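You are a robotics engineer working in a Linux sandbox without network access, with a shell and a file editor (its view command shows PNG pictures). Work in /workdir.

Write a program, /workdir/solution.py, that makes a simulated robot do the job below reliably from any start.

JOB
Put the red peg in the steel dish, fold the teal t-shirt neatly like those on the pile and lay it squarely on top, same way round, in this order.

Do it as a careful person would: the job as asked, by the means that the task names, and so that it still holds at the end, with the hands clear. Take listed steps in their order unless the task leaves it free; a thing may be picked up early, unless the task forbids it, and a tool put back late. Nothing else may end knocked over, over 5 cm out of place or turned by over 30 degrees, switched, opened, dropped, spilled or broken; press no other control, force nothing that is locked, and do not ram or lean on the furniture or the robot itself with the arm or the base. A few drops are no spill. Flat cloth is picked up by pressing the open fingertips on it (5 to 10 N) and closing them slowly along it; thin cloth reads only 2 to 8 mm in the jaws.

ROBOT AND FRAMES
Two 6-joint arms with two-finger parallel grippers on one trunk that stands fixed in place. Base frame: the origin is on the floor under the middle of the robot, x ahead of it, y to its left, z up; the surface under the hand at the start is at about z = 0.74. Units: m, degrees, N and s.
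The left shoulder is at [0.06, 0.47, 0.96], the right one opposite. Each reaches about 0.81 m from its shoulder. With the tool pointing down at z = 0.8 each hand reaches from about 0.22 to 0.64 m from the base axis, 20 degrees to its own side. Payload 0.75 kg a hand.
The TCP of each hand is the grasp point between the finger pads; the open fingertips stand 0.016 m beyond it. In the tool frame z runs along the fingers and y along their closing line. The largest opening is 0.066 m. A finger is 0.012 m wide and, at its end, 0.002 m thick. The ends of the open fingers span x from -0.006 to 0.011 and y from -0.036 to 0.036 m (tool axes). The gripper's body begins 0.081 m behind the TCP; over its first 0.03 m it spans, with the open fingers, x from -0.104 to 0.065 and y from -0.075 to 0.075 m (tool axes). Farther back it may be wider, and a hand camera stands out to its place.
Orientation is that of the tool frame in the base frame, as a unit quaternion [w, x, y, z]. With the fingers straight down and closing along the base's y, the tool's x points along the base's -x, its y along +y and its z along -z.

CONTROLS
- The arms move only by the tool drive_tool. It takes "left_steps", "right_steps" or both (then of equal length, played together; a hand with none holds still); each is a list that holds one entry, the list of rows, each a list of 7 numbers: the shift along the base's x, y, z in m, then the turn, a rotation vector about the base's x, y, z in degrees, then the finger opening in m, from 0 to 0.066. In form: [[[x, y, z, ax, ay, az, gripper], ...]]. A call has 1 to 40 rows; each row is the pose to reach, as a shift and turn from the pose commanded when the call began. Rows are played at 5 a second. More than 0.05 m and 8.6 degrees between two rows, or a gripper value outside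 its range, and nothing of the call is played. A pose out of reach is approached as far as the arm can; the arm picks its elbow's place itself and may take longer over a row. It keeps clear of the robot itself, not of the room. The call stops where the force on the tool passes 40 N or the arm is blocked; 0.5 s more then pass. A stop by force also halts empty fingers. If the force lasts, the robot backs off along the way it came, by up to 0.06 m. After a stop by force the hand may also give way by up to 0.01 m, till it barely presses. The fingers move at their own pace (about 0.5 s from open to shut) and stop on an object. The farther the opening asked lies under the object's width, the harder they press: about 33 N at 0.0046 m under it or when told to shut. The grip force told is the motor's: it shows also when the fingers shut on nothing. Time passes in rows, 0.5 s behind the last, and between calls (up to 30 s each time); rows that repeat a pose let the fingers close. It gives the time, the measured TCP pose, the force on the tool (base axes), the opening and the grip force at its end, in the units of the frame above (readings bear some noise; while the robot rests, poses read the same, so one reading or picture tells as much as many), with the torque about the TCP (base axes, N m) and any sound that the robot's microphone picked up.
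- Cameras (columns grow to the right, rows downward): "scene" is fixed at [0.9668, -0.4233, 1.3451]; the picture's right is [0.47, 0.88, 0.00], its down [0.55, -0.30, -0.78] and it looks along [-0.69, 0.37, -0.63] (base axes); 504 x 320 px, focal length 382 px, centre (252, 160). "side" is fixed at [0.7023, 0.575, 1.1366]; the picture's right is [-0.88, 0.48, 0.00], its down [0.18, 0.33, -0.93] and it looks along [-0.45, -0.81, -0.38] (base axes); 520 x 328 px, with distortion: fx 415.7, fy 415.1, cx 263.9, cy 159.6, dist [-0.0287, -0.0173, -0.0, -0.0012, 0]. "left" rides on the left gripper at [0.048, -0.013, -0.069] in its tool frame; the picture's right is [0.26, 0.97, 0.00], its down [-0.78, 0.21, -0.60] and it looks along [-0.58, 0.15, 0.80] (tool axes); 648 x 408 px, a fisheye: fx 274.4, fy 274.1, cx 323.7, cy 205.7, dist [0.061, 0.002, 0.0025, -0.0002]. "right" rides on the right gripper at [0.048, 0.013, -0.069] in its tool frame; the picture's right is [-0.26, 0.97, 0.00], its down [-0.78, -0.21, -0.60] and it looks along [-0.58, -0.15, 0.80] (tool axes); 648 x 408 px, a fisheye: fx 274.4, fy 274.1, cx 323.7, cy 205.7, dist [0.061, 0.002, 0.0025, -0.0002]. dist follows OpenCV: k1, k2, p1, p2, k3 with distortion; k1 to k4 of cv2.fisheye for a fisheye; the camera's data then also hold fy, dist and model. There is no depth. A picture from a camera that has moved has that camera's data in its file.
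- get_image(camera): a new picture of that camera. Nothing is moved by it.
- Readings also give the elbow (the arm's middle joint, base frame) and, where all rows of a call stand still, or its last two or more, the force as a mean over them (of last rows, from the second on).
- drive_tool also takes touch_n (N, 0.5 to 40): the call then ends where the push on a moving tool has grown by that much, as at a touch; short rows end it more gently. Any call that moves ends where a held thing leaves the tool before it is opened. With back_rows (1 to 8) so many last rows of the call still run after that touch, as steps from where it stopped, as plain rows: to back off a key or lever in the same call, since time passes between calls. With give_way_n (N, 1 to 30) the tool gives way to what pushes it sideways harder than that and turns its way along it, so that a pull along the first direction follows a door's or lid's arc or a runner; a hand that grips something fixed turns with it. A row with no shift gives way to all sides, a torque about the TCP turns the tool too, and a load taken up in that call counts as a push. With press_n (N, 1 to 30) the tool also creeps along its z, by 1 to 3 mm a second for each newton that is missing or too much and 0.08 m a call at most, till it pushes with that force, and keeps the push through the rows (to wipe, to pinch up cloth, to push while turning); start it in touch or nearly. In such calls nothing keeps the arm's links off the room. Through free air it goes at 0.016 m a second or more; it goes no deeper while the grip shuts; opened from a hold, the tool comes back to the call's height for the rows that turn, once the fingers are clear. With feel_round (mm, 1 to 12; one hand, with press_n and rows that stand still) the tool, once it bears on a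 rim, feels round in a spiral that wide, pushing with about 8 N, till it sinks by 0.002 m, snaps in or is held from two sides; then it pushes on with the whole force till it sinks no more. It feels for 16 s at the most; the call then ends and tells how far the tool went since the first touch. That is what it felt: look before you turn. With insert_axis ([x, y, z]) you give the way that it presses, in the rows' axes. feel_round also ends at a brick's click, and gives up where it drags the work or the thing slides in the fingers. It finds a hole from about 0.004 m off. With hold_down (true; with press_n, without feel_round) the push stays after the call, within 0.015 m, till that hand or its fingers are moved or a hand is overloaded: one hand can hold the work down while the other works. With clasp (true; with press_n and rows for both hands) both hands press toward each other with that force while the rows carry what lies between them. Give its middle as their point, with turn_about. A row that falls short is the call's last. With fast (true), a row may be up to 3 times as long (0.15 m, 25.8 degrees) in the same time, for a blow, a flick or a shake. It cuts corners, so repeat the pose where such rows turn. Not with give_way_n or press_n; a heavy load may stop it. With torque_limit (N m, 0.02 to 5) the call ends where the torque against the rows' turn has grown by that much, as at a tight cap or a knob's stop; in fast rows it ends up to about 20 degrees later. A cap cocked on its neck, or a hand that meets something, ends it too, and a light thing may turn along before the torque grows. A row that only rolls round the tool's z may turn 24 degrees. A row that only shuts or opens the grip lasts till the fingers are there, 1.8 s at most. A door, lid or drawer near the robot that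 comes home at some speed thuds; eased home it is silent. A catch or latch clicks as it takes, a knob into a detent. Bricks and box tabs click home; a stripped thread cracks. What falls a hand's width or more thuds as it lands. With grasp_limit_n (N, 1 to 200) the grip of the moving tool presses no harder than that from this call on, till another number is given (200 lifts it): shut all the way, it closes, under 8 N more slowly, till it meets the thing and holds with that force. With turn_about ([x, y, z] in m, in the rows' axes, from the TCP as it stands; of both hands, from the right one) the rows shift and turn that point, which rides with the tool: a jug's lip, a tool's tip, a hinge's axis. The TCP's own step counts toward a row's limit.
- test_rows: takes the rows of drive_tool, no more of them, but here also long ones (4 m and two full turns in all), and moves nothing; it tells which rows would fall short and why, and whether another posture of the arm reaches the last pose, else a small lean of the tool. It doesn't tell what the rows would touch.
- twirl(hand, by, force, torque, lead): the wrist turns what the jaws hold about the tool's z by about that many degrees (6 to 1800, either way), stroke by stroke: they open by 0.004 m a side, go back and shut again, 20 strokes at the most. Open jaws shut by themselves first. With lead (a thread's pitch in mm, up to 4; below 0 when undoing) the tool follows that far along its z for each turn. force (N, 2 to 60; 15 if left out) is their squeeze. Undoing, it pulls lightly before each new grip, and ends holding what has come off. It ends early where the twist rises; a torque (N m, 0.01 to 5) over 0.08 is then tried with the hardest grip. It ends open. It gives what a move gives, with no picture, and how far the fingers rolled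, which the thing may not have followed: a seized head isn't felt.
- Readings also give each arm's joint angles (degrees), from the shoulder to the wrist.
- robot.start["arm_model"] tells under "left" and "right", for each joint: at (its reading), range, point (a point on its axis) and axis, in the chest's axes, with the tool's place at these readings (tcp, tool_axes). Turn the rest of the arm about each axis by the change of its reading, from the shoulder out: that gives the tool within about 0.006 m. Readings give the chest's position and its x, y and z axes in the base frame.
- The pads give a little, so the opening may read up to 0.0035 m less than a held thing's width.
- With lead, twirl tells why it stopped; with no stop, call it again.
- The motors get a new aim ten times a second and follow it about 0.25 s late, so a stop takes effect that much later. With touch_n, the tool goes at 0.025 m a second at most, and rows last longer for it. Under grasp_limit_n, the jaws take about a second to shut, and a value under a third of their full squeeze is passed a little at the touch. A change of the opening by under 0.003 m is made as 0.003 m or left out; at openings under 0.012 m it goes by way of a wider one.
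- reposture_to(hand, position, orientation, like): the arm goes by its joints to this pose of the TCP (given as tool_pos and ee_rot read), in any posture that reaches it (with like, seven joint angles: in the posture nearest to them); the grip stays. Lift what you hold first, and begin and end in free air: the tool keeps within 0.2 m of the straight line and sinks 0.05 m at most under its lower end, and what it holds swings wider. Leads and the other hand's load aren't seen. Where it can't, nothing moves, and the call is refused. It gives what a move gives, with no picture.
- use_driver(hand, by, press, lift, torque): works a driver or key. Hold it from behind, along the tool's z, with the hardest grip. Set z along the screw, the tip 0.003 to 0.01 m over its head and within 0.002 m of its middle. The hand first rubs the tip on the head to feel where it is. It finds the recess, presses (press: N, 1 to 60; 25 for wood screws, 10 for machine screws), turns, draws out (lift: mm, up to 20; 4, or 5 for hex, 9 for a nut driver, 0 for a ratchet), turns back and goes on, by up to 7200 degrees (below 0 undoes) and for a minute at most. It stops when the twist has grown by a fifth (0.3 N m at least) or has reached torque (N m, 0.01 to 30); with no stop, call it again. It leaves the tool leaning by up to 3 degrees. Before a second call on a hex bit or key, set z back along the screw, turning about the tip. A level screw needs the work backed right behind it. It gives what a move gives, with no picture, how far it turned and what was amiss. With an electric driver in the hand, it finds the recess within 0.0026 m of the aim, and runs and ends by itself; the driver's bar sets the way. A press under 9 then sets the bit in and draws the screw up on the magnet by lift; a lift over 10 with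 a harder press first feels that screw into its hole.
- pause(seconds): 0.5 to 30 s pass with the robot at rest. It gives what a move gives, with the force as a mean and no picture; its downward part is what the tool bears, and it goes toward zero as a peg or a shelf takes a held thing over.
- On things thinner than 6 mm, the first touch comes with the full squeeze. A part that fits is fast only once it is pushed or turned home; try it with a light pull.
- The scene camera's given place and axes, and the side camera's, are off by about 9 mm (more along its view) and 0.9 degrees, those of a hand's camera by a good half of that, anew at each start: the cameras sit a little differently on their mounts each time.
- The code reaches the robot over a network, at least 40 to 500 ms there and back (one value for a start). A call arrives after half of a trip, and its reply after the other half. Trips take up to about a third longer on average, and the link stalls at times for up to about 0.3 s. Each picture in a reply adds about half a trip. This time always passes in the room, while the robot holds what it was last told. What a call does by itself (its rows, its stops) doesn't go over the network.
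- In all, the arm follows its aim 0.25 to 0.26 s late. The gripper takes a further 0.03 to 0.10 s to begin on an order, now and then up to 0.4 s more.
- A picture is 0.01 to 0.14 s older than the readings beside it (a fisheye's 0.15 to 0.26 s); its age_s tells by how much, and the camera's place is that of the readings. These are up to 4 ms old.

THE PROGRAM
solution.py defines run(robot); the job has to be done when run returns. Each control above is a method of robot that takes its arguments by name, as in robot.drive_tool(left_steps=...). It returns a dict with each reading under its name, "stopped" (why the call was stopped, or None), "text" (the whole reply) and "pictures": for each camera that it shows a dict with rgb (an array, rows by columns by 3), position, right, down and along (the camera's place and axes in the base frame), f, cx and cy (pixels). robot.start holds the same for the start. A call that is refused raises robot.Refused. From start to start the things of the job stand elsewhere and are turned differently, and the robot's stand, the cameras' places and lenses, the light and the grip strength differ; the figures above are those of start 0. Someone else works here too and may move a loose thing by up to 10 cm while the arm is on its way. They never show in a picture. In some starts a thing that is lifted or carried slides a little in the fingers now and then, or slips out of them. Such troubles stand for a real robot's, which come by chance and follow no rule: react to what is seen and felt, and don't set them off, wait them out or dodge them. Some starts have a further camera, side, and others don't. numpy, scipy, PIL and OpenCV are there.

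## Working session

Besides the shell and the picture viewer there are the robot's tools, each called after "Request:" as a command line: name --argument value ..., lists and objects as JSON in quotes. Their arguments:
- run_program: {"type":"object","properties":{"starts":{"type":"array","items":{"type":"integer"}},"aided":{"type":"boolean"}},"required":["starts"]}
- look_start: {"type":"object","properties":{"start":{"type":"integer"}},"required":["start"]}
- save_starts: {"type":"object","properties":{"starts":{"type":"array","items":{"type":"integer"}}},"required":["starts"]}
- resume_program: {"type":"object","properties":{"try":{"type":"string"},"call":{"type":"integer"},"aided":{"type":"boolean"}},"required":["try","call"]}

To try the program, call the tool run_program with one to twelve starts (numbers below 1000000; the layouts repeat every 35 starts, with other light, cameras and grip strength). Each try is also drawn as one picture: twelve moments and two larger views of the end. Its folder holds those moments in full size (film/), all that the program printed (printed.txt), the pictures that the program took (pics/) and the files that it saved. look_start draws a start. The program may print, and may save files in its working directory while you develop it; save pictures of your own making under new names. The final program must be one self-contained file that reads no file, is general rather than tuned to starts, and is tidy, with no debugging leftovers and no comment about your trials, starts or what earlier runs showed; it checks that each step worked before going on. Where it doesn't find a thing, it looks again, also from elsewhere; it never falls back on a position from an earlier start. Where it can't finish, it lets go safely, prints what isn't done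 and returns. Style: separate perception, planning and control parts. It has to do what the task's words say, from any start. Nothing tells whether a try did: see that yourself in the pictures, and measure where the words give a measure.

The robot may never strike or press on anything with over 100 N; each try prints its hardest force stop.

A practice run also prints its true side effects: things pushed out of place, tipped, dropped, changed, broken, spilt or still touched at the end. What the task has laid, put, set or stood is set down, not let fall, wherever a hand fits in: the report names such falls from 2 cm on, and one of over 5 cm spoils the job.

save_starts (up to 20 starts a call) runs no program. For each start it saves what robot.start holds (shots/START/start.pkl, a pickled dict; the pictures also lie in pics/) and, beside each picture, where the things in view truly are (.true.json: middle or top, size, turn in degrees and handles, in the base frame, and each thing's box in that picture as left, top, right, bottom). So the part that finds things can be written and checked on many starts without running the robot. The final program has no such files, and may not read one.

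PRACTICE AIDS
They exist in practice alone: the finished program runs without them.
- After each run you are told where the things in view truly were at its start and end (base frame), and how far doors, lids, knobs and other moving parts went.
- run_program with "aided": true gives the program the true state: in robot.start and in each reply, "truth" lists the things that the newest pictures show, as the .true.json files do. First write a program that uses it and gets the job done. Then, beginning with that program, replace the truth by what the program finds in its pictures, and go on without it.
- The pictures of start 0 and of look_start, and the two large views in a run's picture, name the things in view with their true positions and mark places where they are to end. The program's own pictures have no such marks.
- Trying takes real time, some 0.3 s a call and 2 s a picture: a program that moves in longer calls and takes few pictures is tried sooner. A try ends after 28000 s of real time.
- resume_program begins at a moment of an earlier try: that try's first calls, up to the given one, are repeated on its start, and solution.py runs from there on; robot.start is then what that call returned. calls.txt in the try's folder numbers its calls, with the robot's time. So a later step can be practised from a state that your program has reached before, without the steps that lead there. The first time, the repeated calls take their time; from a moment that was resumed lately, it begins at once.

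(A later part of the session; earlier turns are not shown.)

```bash
cd /workdir; cat src/00_head.py src/10_see.py; cat tools/mk.sh; cat dev/var.py
```

```text
"""Put the red peg in the steel dish, fold the teal t-shirt and lay it on the pile.

Parts: geometry, perception (pictures to outlines), planning (outlines to hand paths),
control (hand paths to robot calls) and the job itself, which checks each step.
"""
from collections import namedtuple

import cv2
import numpy as np
from scipy.ndimage import map_coordinates
from scipy.optimize import least_squares
from scipy.spatial.transform import Rotation

HANDS = ("left", "right")
SIDE = {"left": 1, "right": -1}
TABLE = 0.74
OPEN = 0.066


class GiveUp(Exception):
    """The job cannot be carried on."""


# ======================================================================================
# Geometry
# ======================================================================================

Pose = namedtuple("Pose", "tcp axes opening")
FINGERTIP = np.array([0.0043, 0.0, 0.016])


def turn(rotation_vector):
    return Rotation.from_rotvec(rotation_vector, degrees=True).as_matrix()


def turn_between(start, end):
    return Rotation.from_matrix(end @ start.T).as_rotvec(degrees=True)


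def heading(degrees):
    return np.array([np.cos(np.radians(degrees)), np.sin(np.radians(degrees))])


def bearing(vector):
    return np.degrees(np.arctan2(vector[1], vector[0]))


def wrap(degrees, period=360.0):
    return (degrees + period / 2) % period - period / 2


class Frame:
    """A place and a direction on the table: s runs along it and t to its left."""

    def __init__(self, origin, angle):
        self.origin = np.array(origin[:2], float)
        self.angle = float(angle)
        self.along = heading(angle)
        self.across = heading(angle + 90)

    def __call__(self, s, t):
        return self.origin + s * self.along + t * self.across

    def place(self, points):
        return self.origin + np.asarray(points) @ np.array([self.along, self.across])

    def local(self, points):
        return (np.asarray(points)[..., :2] - self.origin) @ np.array([self.along, self.across]).T

    def moved(self, s, t, angle=0.0, pivot=(0.0, 0.0)):
        """This frame turned about one of its own points and shifted along its own axes."""
        centre = self(pivot[0] + s, pivot[1] + t)
        return Frame(centre - Frame((0, 0), self.angle + angle)(*pivot), self.angle + angle)


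def rectangle(s0, s1, t0, t1):
    return np.array([(s0, t0), (s1, t0), (s1, t1), (s0, t1)])


def rounded_rectangle(length, width, radius):
    corners = rectangle(radius - length / 2, length / 2 - radius, radius - width / 2, width / 2 - radius)
    return np.array([corner + radius * heading(180 + 90 * i + angle)
                     for i, corner in enumerate(corners) for angle in range(0, 91, 30)])


def cut(polygon, start, end):
    """The part of a polygon to the left of the line through two points."""
    offset, line = polygon - start, np.subtract(end, start)
    side = line[0] * offset[:, 1] - line[1] * offset[:, 0]
    kept = []
    for a, b, side_a, side_b in zip(polygon, np.roll(polygon, -1, 0), side, np.roll(side, -1)):
        if side_a >= 0:
            kept.append(a)
        if side_a * side_b < 0:
            kept.append(a + (b - a) * side_a / (side_a - side_b))
    return np.array(kept) if len(kept) > 2 else polygon


def outside_by(points, polygon):
    """Signed distance of points from an anticlockwise polygon, positive outside it."""
    edge = np.roll(polygon, -1, 0) - polygon
    offset = points[:, None] - polygon
    share = np.clip((offset * edge).sum(-1) / ((edge * edge).sum(-1) + 1e-12), 0, 1)
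    gap = np.linalg.norm(offset - share[..., None] * edge, axis=-1).min(1)
    straddles = (offset[..., 1] >= 0) != (offset[..., 1] >= edge[:, 1])
    left_of = (edge[:, 0] * offset[..., 1] - edge[:, 1] * offset[..., 0]) * edge[:, 1] > 0
    return np.where((straddles & left_of).sum(1) % 2 == 1, -gap, gap)


class Chain:
    """An arm's kinematics, from the model that the robot gives."""

    JOINTS = [0, 1, 3, 4, 5, 6]

    def __init__(self, start, hand):
        model, chest = start["arm_model"][hand], np.array(start["chest position"])
        self.zero, self.limits, self.points, self.axes = (
            np.array(model[key], float)[self.JOINTS] for key in ("at", "range", "point", "axis"))
        self.points += chest
        self.axes /= np.linalg.norm(self.axes, axis=1, keepdims=True)
        self.tcp = np.array(model["tcp"]) + chest
        self.tool = Rotation.from_matrix(np.array(model["tool_axes"]).T).as_matrix()

    def forward(self, joints):
        """The TCP, the tool's axes and their change (m and rad) for a radian of each joint."""
        rotation, shift, axes, points = np.eye(3), np.zeros(3), [], []
        for axis, point, step in zip(self.axes, self.points, turn(self.axes * (joints - self.zero)[:, None])):
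            axes.append(rotation @ axis)
            points.append(rotation @ point + shift)
            shift = shift + rotation @ (point - step @ point)
            rotation = rotation @ step
        tcp = rotation @ self.tcp + shift
        return tcp, rotation @ self.tool, np.vstack([np.cross(axes, tcp - np.array(points)).T, np.array(axes).T])

    def inverse(self, pose, joints):
        """Joint angles near the given ones for a pose, and by how far they miss it."""
        weight = np.repeat([1.0, 0.2], 3)
        for _ in range(60):
            tcp, axes, jacobian = self.forward(joints)
            miss = np.r_[pose.tcp - tcp, np.radians(turn_between(axes, pose.axes))] * weight
            if np.linalg.norm(miss) < 1e-4:
                break
            jacobian = jacobian * weight[:, None]
            pull = jacobian.T @ miss
            free = np.where(pull > 0, joints < self.limits[:, 1], joints > self.limits[:, 0])
            jacobian = jacobian * free
            damping = 1e-4 + 0.2 * np.linalg.norm(miss)
            step = np.degrees(np.linalg.solve(jacobian.T @ jacobian + damping * np.eye(6), jacobian.T @ miss))
            joints = np.clip(joints + step * min(1, 10 / np.abs(step).max()), *self.limits.T)
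        return joints, np.linalg.norm(miss)


def nudged(pose, change):
    """A pose changed by a shift (m) and a turn (rad)."""
    return Pose(pose.tcp + change[:3], turn(np.degrees(change[3:])) @ pose.axes, pose.opening)


def raised(pose, height):
    return pose._replace(tcp=pose.tcp + [0, 0, height])


def blend(a, b, share):
    return Pose(a.tcp + share * (b.tcp - a.tcp), turn(share * turn_between(a.axes, b.axes)) @ a.axes,
                a.opening + share * (b.opening - a.opening))


# ======================================================================================
# Perception
# ======================================================================================

# A finger's outline near its end, and a hull of all of it, from its inner face (tool axes).
FINGER_EDGES = np.array([[(-0.0145, 0.0037, -0.025), (-0.0005, 0, 0.016)],
                         [(-0.0005, 0, 0.016), (0.009, 0, 0.016)],
                         [(0.009, 0.002, 0.016), (0.0183, 0.0167, -0.025)]])
FINGER_HULLS = (
    np.vstack([FINGER_EDGES.reshape(-1, 3), [(-0.032, 0.008, -0.075), (0.026, 0.03, -0.06), (0.026, 0.006, -0.06)]]),
    np.array([(x, y, z) for x in (-0.02, 0.021) for y, z in
              ((0.012, -0.025), (0.021, -0.024), (0.04, -0.03), (0.052, -0.05), (0.05, -0.08), (0.01, -0.08))]))

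# The right half of a t-shirt's outline, from the middle of its hem to the nape.
HALF_SHIRT = np.array([(0, 0), (0, -0.167), (0.261, -0.167), (0.247, -0.207), (0.338, -0.259), (0.347, -0.253),
                       (0.40, -0.167), (0.438, -0.072), (0.452, -0.054), (0.442, -0.04), (0.437, -0.02), (0.436, 0)])
SHIRT = np.vstack([HALF_SHIRT, HALF_SHIRT[-2:0:-1] * [1, -1]])


class HandEye:
    """How a hand and its camera truly lie, against what the motors tell."""

    # Likely sizes of the joints' offsets and of their sag (degrees), and of the arm's own shift (m).
    SPREADS = [1, 1, 1, 2.5, 2, 2.5] + [0.7, 0.7, 0.7, 1.0] + [0.006] * 3

    def __init__(self):
        self.values = np.zeros(len(self.SPREADS))
        self.mount = np.zeros(3)

    def error(self, jacobian):
        offsets = self.values[:6] + np.r_[0, self.values[6:10], 0] * jacobian[2] / 0.4
        return jacobian @ np.radians(offsets) + np.r_[self.values[10:], 0, 0, 0]


class View:
    """One picture of a hand's fisheye camera."""

    def __init__(self, picture, reading, jacobian, eye):
        self.rgb = picture["rgb"]
        self.reading, self.jacobian, self.eye = reading, jacobian, eye
        self.focal = np.array([picture["f"], picture.get("fy", picture["f"])])
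        self.centre = np.array([picture["cx"], picture["cy"]])
        self.distortion = np.array(picture["dist"][:4])
        self.lens = (np.array(picture["position"]) - reading.tcp) @ reading.axes
        self.lens_axes = np.array([picture[key] for key in ("right", "down", "along")]) @ reading.axes
        self.colour = cv2.GaussianBlur(self.rgb.astype(np.float32), (0, 0), 0.8)
        self._clear = None

    @property
    def pose(self):
        return nudged(self.reading, self.eye.error(self.jacobian))

    def _bend(self, angle):
        return 1 + sum(k * angle ** (2 * i + 2) for i, k in enumerate(self.distortion))

    def pixels_of_tool(self, points):
        ray = (points - self.lens - self.eye.mount) @ self.lens_axes.T
        radius = np.maximum(np.linalg.norm(ray[..., :2], axis=-1, keepdims=True), 1e-9)
        angle = np.minimum(np.arctan2(radius, ray[..., 2:]), 1.9)
        return ray[..., :2] / radius * angle * self._bend(angle) * self.focal + self.centre

    def pixels(self, points):
        pose = self.pose
        return self.pixels_of_tool((points - pose.tcp) @ pose.axes)

    def tool_rays(self, pixels):
        flat = (pixels - self.centre) / self.focal
        bent = np.maximum(np.linalg.norm(flat, axis=-1, keepdims=True), 1e-9)
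        angle = bent
        for _ in range(6):
            angle = bent / self._bend(angle)
        return np.concatenate([flat / bent * np.sin(angle), np.cos(angle)], -1) @ self.lens_axes

    def cast(self, tool_rays):
        """The lens's place and these rays in the base frame."""
        pose = self.pose
        return pose.tcp + pose.axes @ (self.lens + self.eye.mount), tool_rays @ pose.axes.T

    @property
    def clear(self):
        """Mask of the pixels that show neither the own fingers nor the lens's dark rim."""
        if self._clear is None:
            hidden = np.zeros(self.rgb.shape[:2], np.uint8)
            share = np.linspace(0, 1, 7)[:, None, None, None]
            for hull in FINGER_HULLS:
                for side in (-1, 1):
                    corners = (hull + [0, self.reading.opening / 2, 0]) * [1, side, 1]
                    lines = (corners[:, None] * share + corners * (1 - share)).reshape(-1, 3)
                    cv2.fillConvexPoly(hidden, cv2.convexHull(self.pixels_of_tool(lines).astype(np.int32)), 1)
            rows, columns = np.indices(hidden.shape)
            hidden[np.hypot(columns - self.centre[0], rows - self.centre[1]) > 0.48 * hidden.shape[1]] = 1
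            hidden[[0, -1]] = 1
            self._clear = cv2.dilate(hidden, np.ones((11, 11))) == 0
        return self._clear

    def teal(self):
        red, green, blue = np.moveaxis(self.colour, -1, 0)
        return (np.minimum(green, blue) - red) / (green + 12) > 0.2

    def red(self):
        red, green, blue = np.moveaxis(self.colour, -1, 0)
        return (red - np.maximum(green, blue) > 0.26 * (red + 12)) & (green - blue < 0.3 * (red - blue))

    def warm(self):
        red, _, blue = np.moveaxis(self.colour, -1, 0)
        return red - blue > 0.33 * (red + 12)

    def stack(self):
        """Mask of the pile together with the teal shirt."""
        return cv2.morphologyEx((self.warm() | self.teal()).astype(np.uint8), cv2.MORPH_CLOSE, np.ones((9, 9))) > 0

    def glints(self):
        """How far each pixel is on a thin, bright and colourless line (0 to 1)."""
        light = np.log(self.colour.mean(-1) + 10)
        ridge = cv2.morphologyEx(light, cv2.MORPH_TOPHAT, cv2.getStructuringElement(cv2.MORPH_ELLIPSE, (11, 11)))
        coloured = cv2.dilate((self.warm() | self.teal()).astype(np.uint8), np.ones((7, 7))) > 0
        return np.where(coloured, 0, np.clip(ridge / 0.15 - 0.3, 0, 1))

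    def border(self, mask, count=300):
        """Rays (tool axes) through the border of a mask's large blobs, where nothing hides it."""
        contours = cv2.findContours(mask.astype(np.uint8), cv2.RETR_EXTERNAL, cv2.CHAIN_APPROX_NONE)[0]
        points = np.vstack([c[:, 0] for c in contours if cv2.contourArea(c) > 300] + [np.zeros((0, 2), int)])
        value = self.colour.max(-1)
        robot = (value < 0.45 * np.median(value[self.clear])) & ~mask
        robot = cv2.dilate(cv2.morphologyEx(robot.astype(np.uint8), cv2.MORPH_OPEN, np.ones((7, 7))), np.ones((9, 9)))
        points = points[(self.clear & (robot == 0))[points[:, 1], points[:, 0]]]
        rays = self.tool_rays(points.astype(float))
        rays = rays[self.cast(rays)[1][:, 2] < -0.25]
        return rays[::max(1, len(rays) // count)]

    def sample(self, image, points):
        """An image's values at points of the room, and whether each is in plain sight."""
        pixel = np.round(self.pixels(points)).astype(int)
        column = np.clip(pixel[..., 0], 0, image.shape[1] - 1)
        row = np.clip(pixel[..., 1], 0, image.shape[0] - 1)
        return image[row, column], self.clear[row, column]


def on_level(lens, rays, z):
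    return lens[:2] + rays[..., :2] * (z - lens[2]) / np.minimum(rays[..., 2:], -0.05)


def lifted(points, z):
    return np.concatenate([points, np.full_like(points[..., :1], z)], -1)


def find_mount(views):
    """The camera's offset on its hand, from where the open fingers show against the brighter room."""
    view = views[0]
    light = np.log(np.max([v.colour.max(-1) for v in views], 0) + 10)
    share = np.linspace(0.08, 0.92, 12)[:, None]
    points, normals = [], []
    for side in (-1, 1):
        edges = (FINGER_EDGES + [0, view.reading.opening / 2, 0]) * [1, side, 1]
        inside = view.pixels_of_tool(edges.mean((0, 1)))
        for start, end in edges:
            points.append(start + share * (end - start))
            pixel = view.pixels_of_tool(points[-1])
            normal = np.gradient(pixel, axis=0)[:, ::-1] * [1, -1]
            normal *= np.sign(((pixel - inside) * normal).sum(1, keepdims=True))
            normals.append(normal / np.linalg.norm(normal, axis=1, keepdims=True))
    points, normals = np.vstack(points), np.vstack(normals)
    grid = np.indices((9, 9, 9)).reshape(3, -1).T - 4
    offset = np.zeros(3)
    for step, reach in ((0.0025, 5.0), (0.001, 2.5), (0.0004, 1.5)):
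        offsets = offset + grid * step
        pixel = view.pixels_of_tool(points - offsets[:, None])
        outer, inner = (map_coordinates(light, np.moveaxis((pixel + k * normals)[..., ::-1], -1, 0), order=1,
                                        mode="nearest") for k in (reach, -reach))
        score = np.clip(outer - inner, -0.6, 0.6).mean(1) - 160 * (offsets ** 2).sum(1)
        offset = offsets[score.argmax()]
    return view.eye.mount + offset


class Plan:
    """A grid over the table, on which what several views show is put together."""

    def __init__(self, frame=Frame((0, 0), 0), s=(0.1, 0.86), t=(-0.7, 0.6), cell=0.004):
        self.frame, self.cell = frame, cell
        self.local = np.stack(np.meshgrid(np.arange(*s, cell), np.arange(*t, cell), indexing="ij"), -1)
        self.points = frame.place(self.local)

    def votes(self, views, masks, z):
        """From 1 where all views show their mask to -1 where none does; 0 where unseen."""
        total, weight = np.zeros((2, *self.points.shape[:2]))
        points = lifted(self.points, z)
        for view, mask in zip(views, masks):
            hit, seen = view.sample(mask, points)
            ray = points - view.cast(np.zeros(3))[0]
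            share = seen * (np.abs(ray[..., 2]) / np.linalg.norm(ray, axis=-1)) ** 4
            total += share * (2.0 * hit - 1)
            weight += share
        return (total / (weight + 0.01)).astype(np.float32)

    def disc(self, radius):
        return cv2.getStructuringElement(cv2.MORPH_ELLIPSE, (2 * round(radius / self.cell) + 1,) * 2)

    def stamp(self, polygon, angle, line=0.0):
        """A polygon, or its edge as a line so wide, drawn round the middle of a kernel that sums to 1."""
        half = int((np.linalg.norm(polygon, axis=1).max() + line) / self.cell) + 2
        kernel = np.zeros((2 * half + 1,) * 2, np.float32)
        corners = Frame((0, 0), angle - self.frame.angle).place(polygon) / self.cell + half
        corners = [np.round(16 * corners[:, ::-1]).astype(np.int32)]
        if line:
            cv2.polylines(kernel, corners, True, 1, round(line / self.cell), shift=4)
        else:
            cv2.fillPoly(kernel, corners, 1, shift=4)
        return kernel / kernel.sum()

    def best(self, scores_at, angles):
        """The frame with the highest score among all cells and angles, and that score."""
        best = (None, -np.inf)
        for angle in angles:
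            scores = scores_at(angle)
            cell = np.unravel_index(scores.argmax(), scores.shape)
            if scores[cell] > best[1]:
                best = (Frame(self.points[cell], angle), float(scores[cell]))
        return best

    def best_match(self, votes, polygon, angles):
        """The frame in which a polygon covers the votes best."""
        middle = (polygon.max(0) + polygon.min(0)) / 2
        frame, _ = self.best(lambda angle: mean_under(self.stamp(polygon - middle, angle), votes), angles)
        return frame.moved(*-middle)


def mean_under(kernel, grid):
    return cv2.filter2D(grid, -1, kernel, borderType=cv2.BORDER_CONSTANT)


def plan_round(spot, reach, cell):
    return Plan(Frame(spot, 0), (-reach, reach), (-reach, reach), cell)


def misses(view, rays, frame, polygon, height=0.0, base=TABLE):
    """By about how many pixels rays pass outside the silhouette of a polygon of some height."""
    lens, rays = view.cast(rays)
    levels = (0.002,) if height == 0 else np.linspace(0.002, height - 0.002, 2 + int(height / 0.02))
    gap = np.min([outside_by(frame.local(on_level(lens, rays, base + z)), polygon) for z in levels], 0)
    return gap * view.focal[0] * np.abs(rays[:, 2]) ** 1.5 / (lens[2] - base)


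def fit(errors, spreads, widths=(12, 4, 1.5)):
    """Values near zero (within their spreads) that make most of the pixel errors small."""
    spreads = np.array(spreads, float)
    values = np.zeros(len(spreads))
    for width in widths:
        def residuals(x):
            error = errors(x * spreads)
            return np.r_[0.3 * np.sign(error) * np.sqrt(np.log1p((error / width) ** 2)) * 1.5, x]
        values = least_squares(residuals, values, diff_step=None, max_nfev=25, xtol=1e-3, ftol=1e-4).x
    return values * spreads


def calibrate(views, eyes):
    """Find the spread-out shirt and both hands' errors together; gives it and the fit's quality."""
    masks = [view.teal() for view in views]
    plan = Plan()
    guess = plan.best_match(plan.votes(views, masks, TABLE), SHIRT, range(-180, 180, 6))
    borders = [view.border(mask, 120) for view, mask in zip(views, masks)]

    def adopt(x):
        for eye, values in zip(eyes, np.split(x[4:], len(eyes))):
            eye.values = values
        return guess.moved(x[0], x[1], x[2], (0.22, 0)), 1 + x[3]

    def errors(x):
        frame, scale = adopt(x)
        return np.concatenate([misses(v, b, frame, SHIRT * scale) for v, b in zip(views, borders)])

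    x = fit(errors, [0.05, 0.05, 10, 0.01] + HandEye.SPREADS * len(eyes))
    return Garment(*adopt(x)), np.mean(np.abs(errors(x)) < 2.5)


class Garment:
    """The shirt as it lies: its frame (at the middle of the hem, toward the collar) and its folds.

    A fold is told by where it passes the two ends of the part that is left: "left" and "right" by
    their t at the hem and at the shoulder, "waist" by its s at the right and at the left.
    """

    def __init__(self, frame, scale, folds=None):
        self.frame, self.scale, self.folds = frame, scale, dict(folds or {})
        self.length = SHIRT[:, 0].max() * scale

    def but(self, frame=None, **folds):
        return Garment(frame or self.frame, self.scale, {**self.folds, **folds})

    def folded(self, width, length):
        """This shirt as it lies when it is folded to a size."""
        return self.but(left=np.full(2, width / 2), right=np.full(2, -width / 2), waist=np.full(2, self.length - length))

    def centred(self):
        """This strip with its frame on the line midway between its side folds."""
        at_hem, at_shoulder = (self.folds["left"] + self.folds["right"]) / 2
        halves = (self.folds["left"] - self.folds["right"]) / 2
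        return self.but(self.frame.moved(0, at_hem, bearing([self.length, at_shoulder - at_hem])), left=halves, right=-halves)

    @property
    def width(self):
        return np.mean(self.folds["left"] - self.folds["right"])

    @property
    def folded_length(self):
        return self.length - np.mean(self.folds["waist"])

    @property
    def middle(self):
        """The frame at the middle of the folded shirt."""
        return self.frame.moved(self.length - self.folded_length / 2, np.mean([self.folds["left"], self.folds["right"]]))

    @property
    def thickness(self):
        return (0.0, 0.010, 0.012, 0.028)[len(self.folds)]

    @property
    def outline(self):
        outline = SHIRT * self.scale
        for name, (a, b) in self.folds.items():
            line = {"left": ((self.length, b), (0, a)), "right": ((0, a), (self.length, b)),
                    "waist": ((b, 0.1), (a, -0.1))}[name]
            outline = cut(outline, *line)
        return outline


def align(views, guess, near=None, reach=0.03, slack=0.015, base=TABLE, radius=0.1, swivel=2):
    """Fit a garment to what the views show, or only round one of its points; gives it and the fit's quality."""
    pivot = guess.outline.mean(0) if near is None else np.array(near)
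    borders = []
    for view in views:
        rays = view.border(view.teal(), 600)
        if near is not None:
            rays = rays[np.linalg.norm(guess.frame.local(on_level(*view.cast(rays), base)) - pivot, axis=1) < radius]
        borders.append(rays[::max(1, len(rays) // 200)])
    if sum(map(len, borders)) < 20:
        return guess, 0.0

    def adopt(x):
        folds = {name: fold + x[3 + 2 * i:5 + 2 * i] for i, (name, fold) in enumerate(guess.folds.items())}
        return guess.but(guess.frame.moved(*x[:3], pivot), **folds)

    def errors(x):
        shirt = adopt(x)
        outline = shirt.outline
        return np.concatenate([misses(view, rays, shirt.frame, outline, shirt.thickness, base)
                               for view, rays in zip(views, borders)])

    spreads = [reach, reach, 8 if near is None else swivel] + [slack] * 2 * len(guess.folds)
    x = fit(errors, spreads, (15, 5, 2) if near is None else (25, 8, 4))
    return adopt(x), np.mean(np.abs(errors(x)) < (4 if near is None else 8))


def search(views, guess, angles=range(-30, 31, 3)):
    """Find a garment anywhere on the table, turned about as guessed."""
    plan = Plan()
    votes = plan.votes(views, [view.teal() for view in views], TABLE + guess.thickness / 2)
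    frame = plan.best_match(votes, guess.outline, [guess.frame.angle + angle for angle in angles])
    return align(views, guess.but(frame))


#!/bin/bash
cd /workdir; cat src/[0-4]*.py dev/starts.py dev/dbg.py "$@" > solution.py
VAR={}
```

```bash
cd /workdir; cat src/11_things.py src/20_plan.py src/30_ctl.py
```

```text
PEG_LENGTH, PEG_HEIGHT = 0.08, 0.016
DISH_RIM = rounded_rectangle(0.127, 0.097, 0.02)
DISH_HEIGHT = 0.027


def find_peg(views, pile, near=None, floor=TABLE):
    """The frame of a red blob of the peg's size that is no part of a larger thing, or None."""
    plan = Plan(cell=0.002) if near is None else plan_round(near, 0.18, 0.0015)
    z = floor + PEG_HEIGHT / 2
    red = plan.votes(views, [view.red() for view in views], z) > 0.05
    warm = plan.votes(views, [view.warm() for view in views], z) > 0.05
    count, labels = cv2.connectedComponents(cv2.morphologyEx(red.astype(np.uint8), cv2.MORPH_CLOSE, plan.disc(0.008)))
    found = []
    for label in range(1, count):
        blob = (labels == label).astype(np.uint8)
        points = plan.points[blob > 0]
        if len(points) * plan.cell ** 2 < 0.0004:
            continue
        frame = Frame(points.mean(0), bearing(np.linalg.svd(points - points.mean(0), full_matrices=False)[2][0]))
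        low, high = np.percentile(frame.local(points), (1, 99), axis=0)
        length, width = high - low
        crowd = warm[cv2.dilate(blob, plan.disc(0.018)) > cv2.dilate(blob, plan.disc(0.008))].mean()
        on_pile = outside_by(pile.shirt.frame.local(frame.origin[None]), pile.shirt.outline)[0] < 0.012
        if 0.05 < length < 0.11 and width < 0.035 and crowd < 0.25 and not on_pile:
            away = 0 if near is None else np.linalg.norm(frame.origin - near)
            found.append((abs(length - PEG_LENGTH) + 0.2 * crowd + 0.2 * away, frame.moved(*(low + high) / 2)))
    return min(found, key=lambda pair: pair[0])[1] if found else None


def find_dish(views, near=None):
    """The frame of the steel dish, by its gleaming rim, or None."""
    plan = Plan(cell=0.003) if near is None else plan_round(near, 0.2, 0.0015)
    z = TABLE + DISH_HEIGHT
    seen = plan.votes(views, [view.clear for view in views], z)
    gleam = cv2.GaussianBlur(plan.votes(views, [view.glints() for view in views], z) + seen, (0, 0), 1.0) / 2
    frame, score = plan.best(lambda angle: mean_under(plan.stamp(DISH_RIM, angle, 0.003), gleam)
                             - mean_under(plan.stamp(DISH_RIM * 1.3, angle, 0.006), gleam), range(0, 180, 4))
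    log('  dish score', round(score, 2))  #DEV
    return frame if score > 0.15 else None


def lies_in(peg, dish):
    ends = peg.place([(-PEG_LENGTH / 2, 0), (PEG_LENGTH / 2, 0)])
    return outside_by(dish.local(ends), DISH_RIM).max() < 0


class Pile:
    """The pile's top shirt, as a folded garment, the level that it offers and whether the teal one lies on it."""

    def __init__(self, shirt, top, covered=False):
        self.shirt, self.top, self.covered = shirt, top, covered

    def at(self, middle):
        frame = middle.moved(*-self.shirt.frame.local(self.shirt.middle.origin))
        return Pile(self.shirt.but(frame), self.top, self.covered)


def seams(views, frame, z):
    """How strongly thin dark lines, as of a collar, show in a patch round a frame."""
    points = lifted(Plan(frame, (-0.025, 0.025), (-0.05, 0.05), 0.002).points, z)
    depths = []
    for view in views:
        green, seen = view.sample(view.colour[..., 1], points)
        if seen.all():
            light = cv2.GaussianBlur(np.log(green + 10), (0, 0), 1.0)
            depths.append(np.mean(cv2.morphologyEx(light, cv2.MORPH_BLACKHAT, np.ones((13, 13))) ** 2))
    return np.mean(depths) if depths else np.nan


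def find_pile(views, scale, known=None):
    """Find the pile and measure its shirts, or find a known pile again; None if it is not seen."""
    covered = known is not None and known.covered
    masks = [view.stack() if covered else view.warm() for view in views]
    shirt = Garment(None, scale).folded(0.19 * scale, 0.23 * scale) if known is None else known.shirt
    height = 0.06 if known is None else known.top - TABLE
    plan = Plan()
    angles = range(-180, 180, 4) if known is None else shirt.frame.angle + np.arange(-32, 33, 4)
    guess = plan.best_match(plan.votes(views, masks, TABLE + height - 0.01), shirt.outline, angles)
    middle = (shirt.length - shirt.folded_length / 2, 0)
    if known is None:
        front, back = (seams(views, guess.moved(middle[0] + s, 0), TABLE + height) for s in (0.055, -0.055))
        log('  seams', round(front * 1e3, 2), round(back * 1e3, 2))  #DEV
        if not max(front, back) > 2 * min(back, front):
            return None
        guess = guess.moved(0, 0, 0 if front > back else 180, middle)
    borders = []
    for view, mask in zip(views, masks):
        rays = view.border(mask, 600)
        rays = rays[outside_by(guess.local(on_level(*view.cast(rays), TABLE + height / 2)), shirt.outline) < 0.03]
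        borders.append(rays[::max(1, len(rays) // 120)])
    if sum(map(len, borders)) < 40:
        return None

    def adopt(x):
        sized = shirt.folded(shirt.width + x[3], shirt.folded_length + x[4])
        return Pile(sized.but(guess.moved(*x[:3], middle)), TABLE + height + x[5], covered)

    def errors(x):
        pile = adopt(x)
        return np.concatenate([misses(view, rays, pile.shirt.frame, pile.shirt.outline, pile.top - TABLE)
                               for view, rays in zip(views, borders)])

    spreads = [0.03, 0.03, 8] + ([0.01, 0.01, 0.006] if known is None else [0.001] * 3)
    x = fit(errors, spreads, (10, 4))
    log('  pile q', round(np.mean(1 / (1 + (errors(x) / (8 if covered else 3)) ** 2)), 2))  #DEV
    return adopt(x) if np.mean(1 / (1 + (errors(x) / (8 if covered else 3)) ** 2)) > 0.4 else None


def overhang(view, pile):
    """By how far the shirt that is being laid stands out over the pile's right edge, near its collar."""
    plan = Plan(pile.shirt.middle, (0.03, 0.085), (-0.15, -0.04), 0.002)
    teal, seen = view.sample(view.teal(), lifted(plan.points, pile.top + 0.008))
    edge = [t[hit].min() for t, hit in zip(plan.local[..., 1], teal & seen) if hit.any()]
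    return -np.median(edge) - pile.shirt.width / 2 if edge else None

# ======================================================================================
# Planning
# ======================================================================================

SHOULDERS = {"left": np.array([0.06, 0.47, 0.96]), "right": np.array([0.06, -0.47, 0.96])}
# The arm's links, its elbow's lowest place from the shoulder (out, up) and the front edge of the base (x, z).
FOREARM, STRETCH, HAND_LENGTH = 0.299, 0.58, 0.194
LOW_ELBOW = (0.284, 0.115)
BASE_EDGE = (0.168, 0.905)
COLUMN_ROOM = 0.175
GRIPPER_BODY = np.array([(x, side * y, z) for x, y in ((-0.104, 0.04), (-0.03, 0.075), (0.065, 0.075))
                         for side in (-1, 1) for z in (-0.081, -0.111)])


def overreach(hand, pose):
    """By how far a pose lies beyond the arm's easy reach."""
    wrist = pose.tcp - HAND_LENGTH * pose.axes[:, 2] - SHOULDERS[hand]
    drop = max(LOW_ELBOW[1] - wrist[2] + 0.012, 0)
    return max(np.linalg.norm(wrist) - STRETCH, np.hypot(np.hypot(*wrist[:2]) - LOW_ELBOW[0], drop) - FOREARM)


def meets_base(pose):
    corners = pose.tcp + GRIPPER_BODY @ pose.axes.T
    wrist = pose.tcp - HAND_LENGTH * pose.axes[:, 2]
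    return (((corners[:, 0] < BASE_EDGE[0]) & (corners[:, 2] < BASE_EDGE[1])).any()
            or min(np.hypot(*(wrist - shoulder)[:2]) for shoulder in SHOULDERS.values()) < COLUMN_ROOM)


def tip_pose(spot, height, axes, opening):
    """The pose with the fingertips over a spot and the lowest of them so high above the table."""
    rise = 0.005 * abs(axes[2, 0]) + opening / 2 * abs(axes[2, 1])
    return Pose(np.r_[spot, TABLE + height + rise] - axes @ FINGERTIP, axes, opening)


def tool_axes(yaw, tilt=0.0, lean=0.0):
    """Fingers down, with the camera facing yaw; tilt swings them that way and lean to the left of it."""
    return Rotation.from_euler("ZYX", [yaw, -tilt, lean], degrees=True).as_matrix() @ np.diag([-1.0, 1.0, -1.0])


def hand_pose(spot, height, yaw, tilt=0.0, lean=0.0, opening=OPEN):
    return tip_pose(spot, height, tool_axes(yaw, tilt, lean), opening)


def reaching_pose(hand, spot, height, axes, opening=0.0):
    """Like tip_pose, but slanted as far as is needed to reach the spot or to keep off the base.

    Where more slant would take the gripper's body down to the table, it stays short of the spot.
    """
    away = heading(bearing(spot - SHOULDERS[hand][:2]))
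    pose = tip_pose(spot, height, axes, opening)
    for _ in range(70):
        if overreach(hand, pose) > 0 and pose.tcp[2] + (GRIPPER_BODY @ pose.axes[2]).min() < TABLE + 0.045:
            spot = spot - 0.002 * away
        elif overreach(hand, pose) > 0:
            axes = turn([away[1], -away[0], 0]) @ axes
        elif meets_base(pose):
            axes = turn([0, 1, 0]) @ axes
        else:
            break
        pose = tip_pose(spot, height, axes, opening)
    return pose


def look_pose(hand, spot, yaw=0.0, height=0.3, opening=OPEN):
    """A pose from which the hand's camera shows the surroundings of a spot."""
    spot = np.array(spot) - 0.05 * height * heading(yaw)
    while overreach(hand, hand_pose(spot, height, yaw, -8)) > 0:
        spot = spot - 0.005 * heading(bearing(spot - SHOULDERS[hand][:2]))
    while meets_base(hand_pose(spot, height, yaw, -8)):
        spot = spot + [0.005, 0]
    return hand_pose(spot, height, yaw, -8, opening=opening)


def wrist_roll(hand, pose):
    """The last joint's angle for a pose with the fingers about straight down."""
    wrist = pose.tcp - HAND_LENGTH * pose.axes[:, 2] - SHOULDERS[hand]
    return wrap(bearing(-pose.axes[:, 0]) - bearing(wrist))


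def free_path(hand, start, end):
    """A way through free air on which the wrist does not roll past its stop, and a moment's rest."""
    half = blend(start, end, 0.5)
    if abs(wrap(wrist_roll(hand, half) - (wrist_roll(hand, start) + wrist_roll(hand, end)) / 2)) > 90:
        half = half._replace(axes=half.axes @ turn([0, 0, 180]))
    return [half, end, end, end]


def against_drift(hand, path):
    """A path offset for how a pressing hand drifts outward, creeps along its fingers and lags by friction."""
    tips = np.array([pose.tcp[:2] for pose in path])
    steps = np.diff(tips, axis=0, prepend=tips[:1])
    offsets = []
    for pose, tip, step in zip(path, tips, steps):
        reach = tip - SHOULDERS[hand][:2]
        offsets.append(0.004 * step / (np.linalg.norm(step) + 0.0005) - 0.016 * reach
                       - 0.065 * (reach @ reach) * pose.axes[:2, 2])
    return [pose._replace(tcp=pose.tcp + np.r_[offset, 0]) for pose, offset in zip(path, offsets)]


def slide_paths(start, end, spots, yaws, height, splay=0.0):
    """Paths of fingertips that press on cloth and take it from one frame to another."""
    pivot = np.mean(list(spots.values()), 0)
    angle = wrap(end.angle - start.angle)
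    shift = start.local(end(*pivot)) - pivot
    shares = np.linspace(0, 1, 1 + int(max(2, np.linalg.norm(shift) / 0.02, abs(angle) / 5.5)))
    frames = [start.moved(*shift * share, angle * share, pivot) for share in shares]
    return {hand: [reaching_pose(hand, frame(*(spot + 0.02 * share * (spot - pivot))), height,
                                 tool_axes(yaws[hand] + angle * share, 0, -SIDE[hand] * splay))
                   for frame, share in zip(frames, shares)]
            for hand, spot in spots.items()}


def spots_abreast(shirt, direction):
    """Two spots well inside a folded shirt, in line with a direction on the table."""
    line = heading(direction - shirt.frame.angle)
    room = np.array([shirt.folded_length / 2 - 0.036, shirt.width / 2 - 0.03])
    arm = line * min(room / (np.abs(line) + 1e-6))
    return {hand: shirt.frame.local(shirt.middle.origin) + SIDE[hand] * arm for hand in HANDS}


def push_path(pile, goal, tilts, room):
    """Where the open fingers come down beside a pile, and their path that takes it sideways to a goal."""
    start = pile.shirt.middle
    side = np.sign(start.local(goal.origin)[1])
    contact = -side * (pile.shirt.width / 2 + 0.010)
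    shares = np.linspace(0, 1, 2 + int(np.linalg.norm(goal.origin - start.origin) / 0.016))
    frames = [start.moved(*start.local(goal.origin) * share, wrap(goal.angle - start.angle) * share) for share in shares]
    # The fingertips stay close to the table, or they ride up the lowest shirt's rounded edge.
    path = [hand_pose(frame(0, contact), 0.0, frame.angle + 90 * side, np.interp(i, (0, 5), tilts))
            for i, frame in enumerate(frames)]
    return drawn_back(path[0], 0.01 + room), path


def drawn_back(pose, distance):
    """A pose moved level, away from where its camera faces."""
    return pose._replace(tcp=pose.tcp + distance * np.r_[heading(bearing(pose.axes[:, 0])), 0])


class EdgeGrip:
    """A pinch across the cloth's edge: one finger pins the cloth, the other sweeps the edge against it.

    The camera faces along the edge, to the left (facing 1) or the right (-1) of the inward direction.
    """

    def __init__(self, hand, edge, inward, facing, bite, tilt, lean, sweep):
        self.hand, self.inward, self.facing = hand, inward, facing
        self.tilt, self.lean, self.opening = tilt, lean, min(bite + sweep, OPEN)
        self.spot = edge + bite * heading(inward)
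        while 0 <= self.tilt < 24 and overreach(hand, self.at_edge(0.0)) > 0:
            self.tilt += 1

    def axes(self, tilt, lean, twist=0.0):
        """A positive lean points the fingers inward."""
        return tool_axes(self.inward + twist + 90 * self.facing, tilt, -self.facing * lean)

    def at_edge(self, height, shut=0.0):
        opening = self.opening * (1 - shut)
        return tip_pose(self.spot - opening / 2 * heading(self.inward), height, self.axes(self.tilt, self.lean), opening)

    def carry(self, points, leans, twists=0.0, tilts=0.0):
        """Poses through points (x, y, height), the lean and the twist changing evenly between two values."""
        angles = (np.linspace(*np.broadcast_to(pair, 2), len(points)) for pair in (tilts, leans, twists))
        return [reaching_pose(self.hand, point[:2], point[2], self.axes(*angle))
                for point, *angle in zip(np.array(points), *angles)]


class Hold:
    """Both hands' grips on one edge of the cloth, moved as one."""

    def __init__(self, grips, tips, inward):
        self.grips, self.inward = grips, inward
        self.centre = (tips["left"] + tips["right"])[:2] / 2
        self.half = np.linalg.norm(tips["left"][:2] - self.centre) + 0.005

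    def carry(self, points, leans, twists, rolls=0.0):
        """Paths that take the middle through points; a positive roll (degrees) lifts the left hand."""
        turns, slopes = (np.linspace(*np.broadcast_to(pair, 2), len(points)) for pair in (twists, rolls))
        arms = self.half * np.c_[heading(self.inward - 90 + turns).T, np.radians(slopes)]
        return {hand: grip.carry(points + SIDE[hand] * arms, leans, twists, grip.tilt) for hand, grip in self.grips.items()}


def arch(start, end, rise, heights):
    """Points on half an ellipse from one spot to another."""
    angles = np.linspace(0, np.pi, 13)[1:]
    shares = (1 - np.cos(angles)) / 2
    lift = rise * np.linalg.norm(end - start) / 2 * np.sin(angles)
    return np.c_[start + shares[:, None] * (end - start), np.interp(shares, (0, 1), heights) + lift]


def descent(start, end, heights, sag):
    """Points from over one spot down to another, on a quarter ellipse or, with a sag of 1, on its chord."""
    shares = np.linspace(0, 1, 11)
    forward = np.sin(shares * np.pi / 2) * (1 - sag) + shares * sag
    down = (1 - np.cos(shares * np.pi / 2)) * (1 - sag) + shares * sag
    return np.c_[start + forward[:, None] * (end - start), np.interp(down, (0, 1), heights)]


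def release_path(hand, pose, direction, opening, comb):
    """Open a little, comb the cloth's edge flat along a direction and rise."""
    tip = pose.tcp + pose.axes @ FINGERTIP
    height = tip[2] - TABLE - 0.005 * abs(pose.axes[2, 0])
    path = [pose]
    for share, up in [(0, 0)] * 3 + [(1 / 3, 0), (2 / 3, 0), (1, 0), (1, 0.025), (1, 0.045)]:
        path.append(reaching_pose(hand, tip[:2] + share * comb * direction, height + up, path[-1].axes, opening))
    return path[1:] + [raised(path[1], 0.06)]


# ======================================================================================
# Control
# ======================================================================================

class Arm:
    """One arm: where it is, where it is aimed, and what must be commanded to get it there."""

    # The joints trail their command by about this much (degrees), as their friction holds them back.
    LAG = np.array([0.25, 1.1, 0.9, 0.7, 0.6, 0.5])
    # A pressing hand stays behind its command by this much (m) times the square of its reach (m).
    GIVE = 0.065
    # A free hand sags by this much (m) times the square of its reach (m).
    SAG = 0.05

    def __init__(self, hand, start):
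        self.hand = hand
        self.chain = Chain(start, hand)
        self.eye = HandEye()
        self.read(start)
        self.lag = np.zeros(6)
        self.sent = self.reading
        self.stay()

    def read(self, reply):
        w, x, y, z = reply[self.hand + "_ee_rot"]
        self.reading = Pose(np.array(reply[self.hand + "_tool_pos"], float),
                            Rotation.from_quat([x, y, z, w]).as_matrix(),
                            float(np.clip(reply[self.hand + "_width"], 0, OPEN)))
        self.joints = np.array(reply[self.hand + "_joint angles"], float)[Chain.JOINTS]
        self.jacobian = self.chain.forward(self.joints)[2]
        self.force = np.array(reply[self.hand + "_wrist_force"])  #DEV

    @property
    def pose(self):
        return nudged(self.reading, self.eye.error(self.jacobian))

    @property
    def tip(self):
        pose = self.pose
        return pose.tcp + pose.axes @ FINGERTIP

    def stay(self, opening=None):
        """Aim at where the hand is."""
        self.aim = self.pose._replace(opening=self.reading.opening if opening is None else opening)
        self.aim_joints, self.aim_jacobian = self.joints, self.jacobian

    def command_for(self, pose):
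        """Aim at the next pose; gives the command that makes up for the arm's errors and friction."""
        told = nudged(pose, -self.eye.error(self.aim_jacobian))
        joints = self.chain.inverse(told, self.aim_joints)[0]
        self.lag = np.clip(self.lag + 2 * (joints - self.aim_joints), -self.LAG, self.LAG)
        self.aim, self.aim_joints, self.aim_jacobian = pose, joints, self.chain.forward(joints)[2]
        return nudged(pose, self.aim_jacobian @ np.radians(self.lag) - self.eye.error(self.aim_jacobian))

    def rows_for(self, poses):
        origin, reach, rows = self.sent, self.aim_jacobian[2, 1], []
        for pose in poses:
            command = self.command_for(pose)
            shift, twist = command.tcp - self.sent.tcp, turn_between(self.sent.axes, command.axes)
            shift *= min(1, 0.047 / (np.linalg.norm(shift) + 1e-9))
            twist *= min(1, 8.4 / (np.linalg.norm(twist) + 1e-9))
            self.sent = nudged(self.sent, np.r_[shift, np.radians(twist)])
            row = raised(self.sent, self.SAG * (self.aim_jacobian[2, 1] ** 2 - reach ** 2))
            rows.append(np.r_[row.tcp - origin.tcp, turn_between(origin.axes, row.axes), np.clip(pose.opening, 0, OPEN)].tolist())
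        return rows

    def learn(self, share):
        """Let later commands make up for a share of what the hand has missed its command by."""
        felt = nudged(self.reading, self.aim_jacobian @ np.radians(self.lag))
        miss = np.r_[felt.tcp - self.sent.tcp, np.radians(turn_between(self.sent.axes, felt.axes))]
        self.sent = nudged(self.sent, share * miss)

    def note_press(self):
        """Take in that pressing has carried the command on, beyond what the fingers touch."""
        along = self.sent.axes[:, 2]
        depth = self.GIVE * self.jacobian[2, 1] ** 2
        self.sent = self.sent._replace(tcp=self.sent.tcp + along * (depth - (self.sent.tcp - self.reading.tcp) @ along))


class Rig:
    """Both arms and their cameras."""

    def __init__(self, robot):
        self.robot = robot
        self.arms = {hand: Arm(hand, robot.start) for hand in HANDS}

    def __getitem__(self, hand):
        return self.arms[hand]

    def _note(self, reply):
        self.reply = reply
        for arm in self.arms.values():
            arm.read(reply)

    def view(self, hand, reply=None):
        reply = reply or self.robot.get_image(camera=hand)
        self.shown = reply  #DEV
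        arm = self[hand]
        return View(reply["pictures"][hand], arm.reading, arm.jacobian, arm.eye)

    def go(self, poses):
        """Take hands to poses through free air."""
        self.follow({hand: free_path(hand, self[hand].aim, pose) for hand, pose in poses.items()})

    def look(self, poses):
        """Take hands to poses and give what their cameras show there."""
        self.go(poses)
        return [self.view(hand) for hand in poses]

    def move(self, paths, step=0.043, twist=8.0, trust=0.6, **options):
        """Move hands together along lists of poses of equal length; tells whether they got through."""
        paths = {hand: [self[hand].aim] + (path if isinstance(path, list) else [path]) for hand, path in paths.items()}
        poses = {hand: [] for hand in paths}
        for legs in zip(*(zip(path, path[1:]) for path in paths.values())):
            count = int(np.ceil(max(1, *(np.linalg.norm(b.tcp - a.tcp) / step for a, b in legs),
                                    *(np.linalg.norm(turn_between(a.axes, b.axes)) / twist for a, b in legs)) - 1e-6))
            for hand, (a, b) in zip(paths, legs):
                poses[hand] += [blend(a, b, (k + 1) / count) for k in range(count)]
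        for first in range(0, len(poses[next(iter(poses))]), 40):
            steps = {hand + "_steps": [self[hand].rows_for(poses[hand][first:first + 40])] for hand in poses}
            self._note(self.robot.drive_tool(**steps, **options))
            halted = bool(self.reply["stopped"]) or "out of reach" in self.reply["text"]
            for hand in poses:
                if halted:
                    self[hand].stay(self[hand].aim.opening)
                    self[hand].learn(1.0)
                elif "press_n" in options:
                    self[hand].note_press()
                else:
                    self[hand].learn(trust)
            if halted:
                return False
        return True

    def progress(self, paths):
        """The index of the poses that the hands are nearest to."""
        return int(np.argmin(sum(np.linalg.norm([pose.tcp - self[hand].pose.tcp for pose in path], axis=1)
                                 for hand, path in paths.items())))

    def follow(self, paths, holding=False, **options):
        """Like move, but goes on after a stop. With holding, it ends with False where a hand comes to be empty."""
        for skip in (0, 1, 1, 1, 1):
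            through = self.move(paths, **options)
            if holding and not all(self.holds(hand) for hand in paths):
                return False
            if through:
                return True
            first = self.progress(paths) + skip
            paths = {hand: path[first:] or path[-1:] for hand, path in paths.items()}
        if any(np.linalg.norm(self[hand].pose.tcp - path[-1].tcp) > 0.04 for hand, path in paths.items()):
            raise GiveUp("an arm does not get through")
        return True

    def press_along(self, paths, force=7.0):
        """Come down to the paths' first poses, then follow the paths with a steady push."""
        self.move({hand: raised(path[0], 0.012) for hand, path in paths.items()})
        self.move({hand: path[0] for hand, path in paths.items()}, step=0.01, trust=0.0)
        return self.move({hand: [path[0]] + against_drift(hand, [path[0]] * 3 + path) for hand, path in paths.items()},
                         press_n=force)

    def rise(self, hands, height, opening=None):
        """Lift hands straight up, with the same opening or another."""
        aims = {hand: self[hand].aim if opening is None else self[hand].aim._replace(opening=opening) for hand in hands}
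        self.follow({hand: [raised(aim, height)] for hand, aim in aims.items()}, step=0.03, trust=0.9)

    def holds(self, hand, least=0.0008):
        """Whether the fingers are told to shut and something keeps them so far apart."""
        return self[hand].aim.opening < 0.001 and least < self[hand].reading.opening < 0.025

    def let_go(self):
        """Set down whatever is held, open and take the hands up."""
        loaded = [hand for hand in HANDS if self.holds(hand)]
        if loaded:
            self.move({hand: raised(self[hand].aim, TABLE + 0.008 - self[hand].tip[2]) for hand in loaded},
                      step=0.02, touch_n=12)
            self.move({hand: [self[hand].aim._replace(opening=0.025)] * 3 for hand in loaded})
        for hand in HANDS:
            if self[hand].tip[2] < TABLE + 0.15:
                self.move({hand: raised(self[hand].aim, TABLE + 0.16 - self[hand].tip[2])})
```

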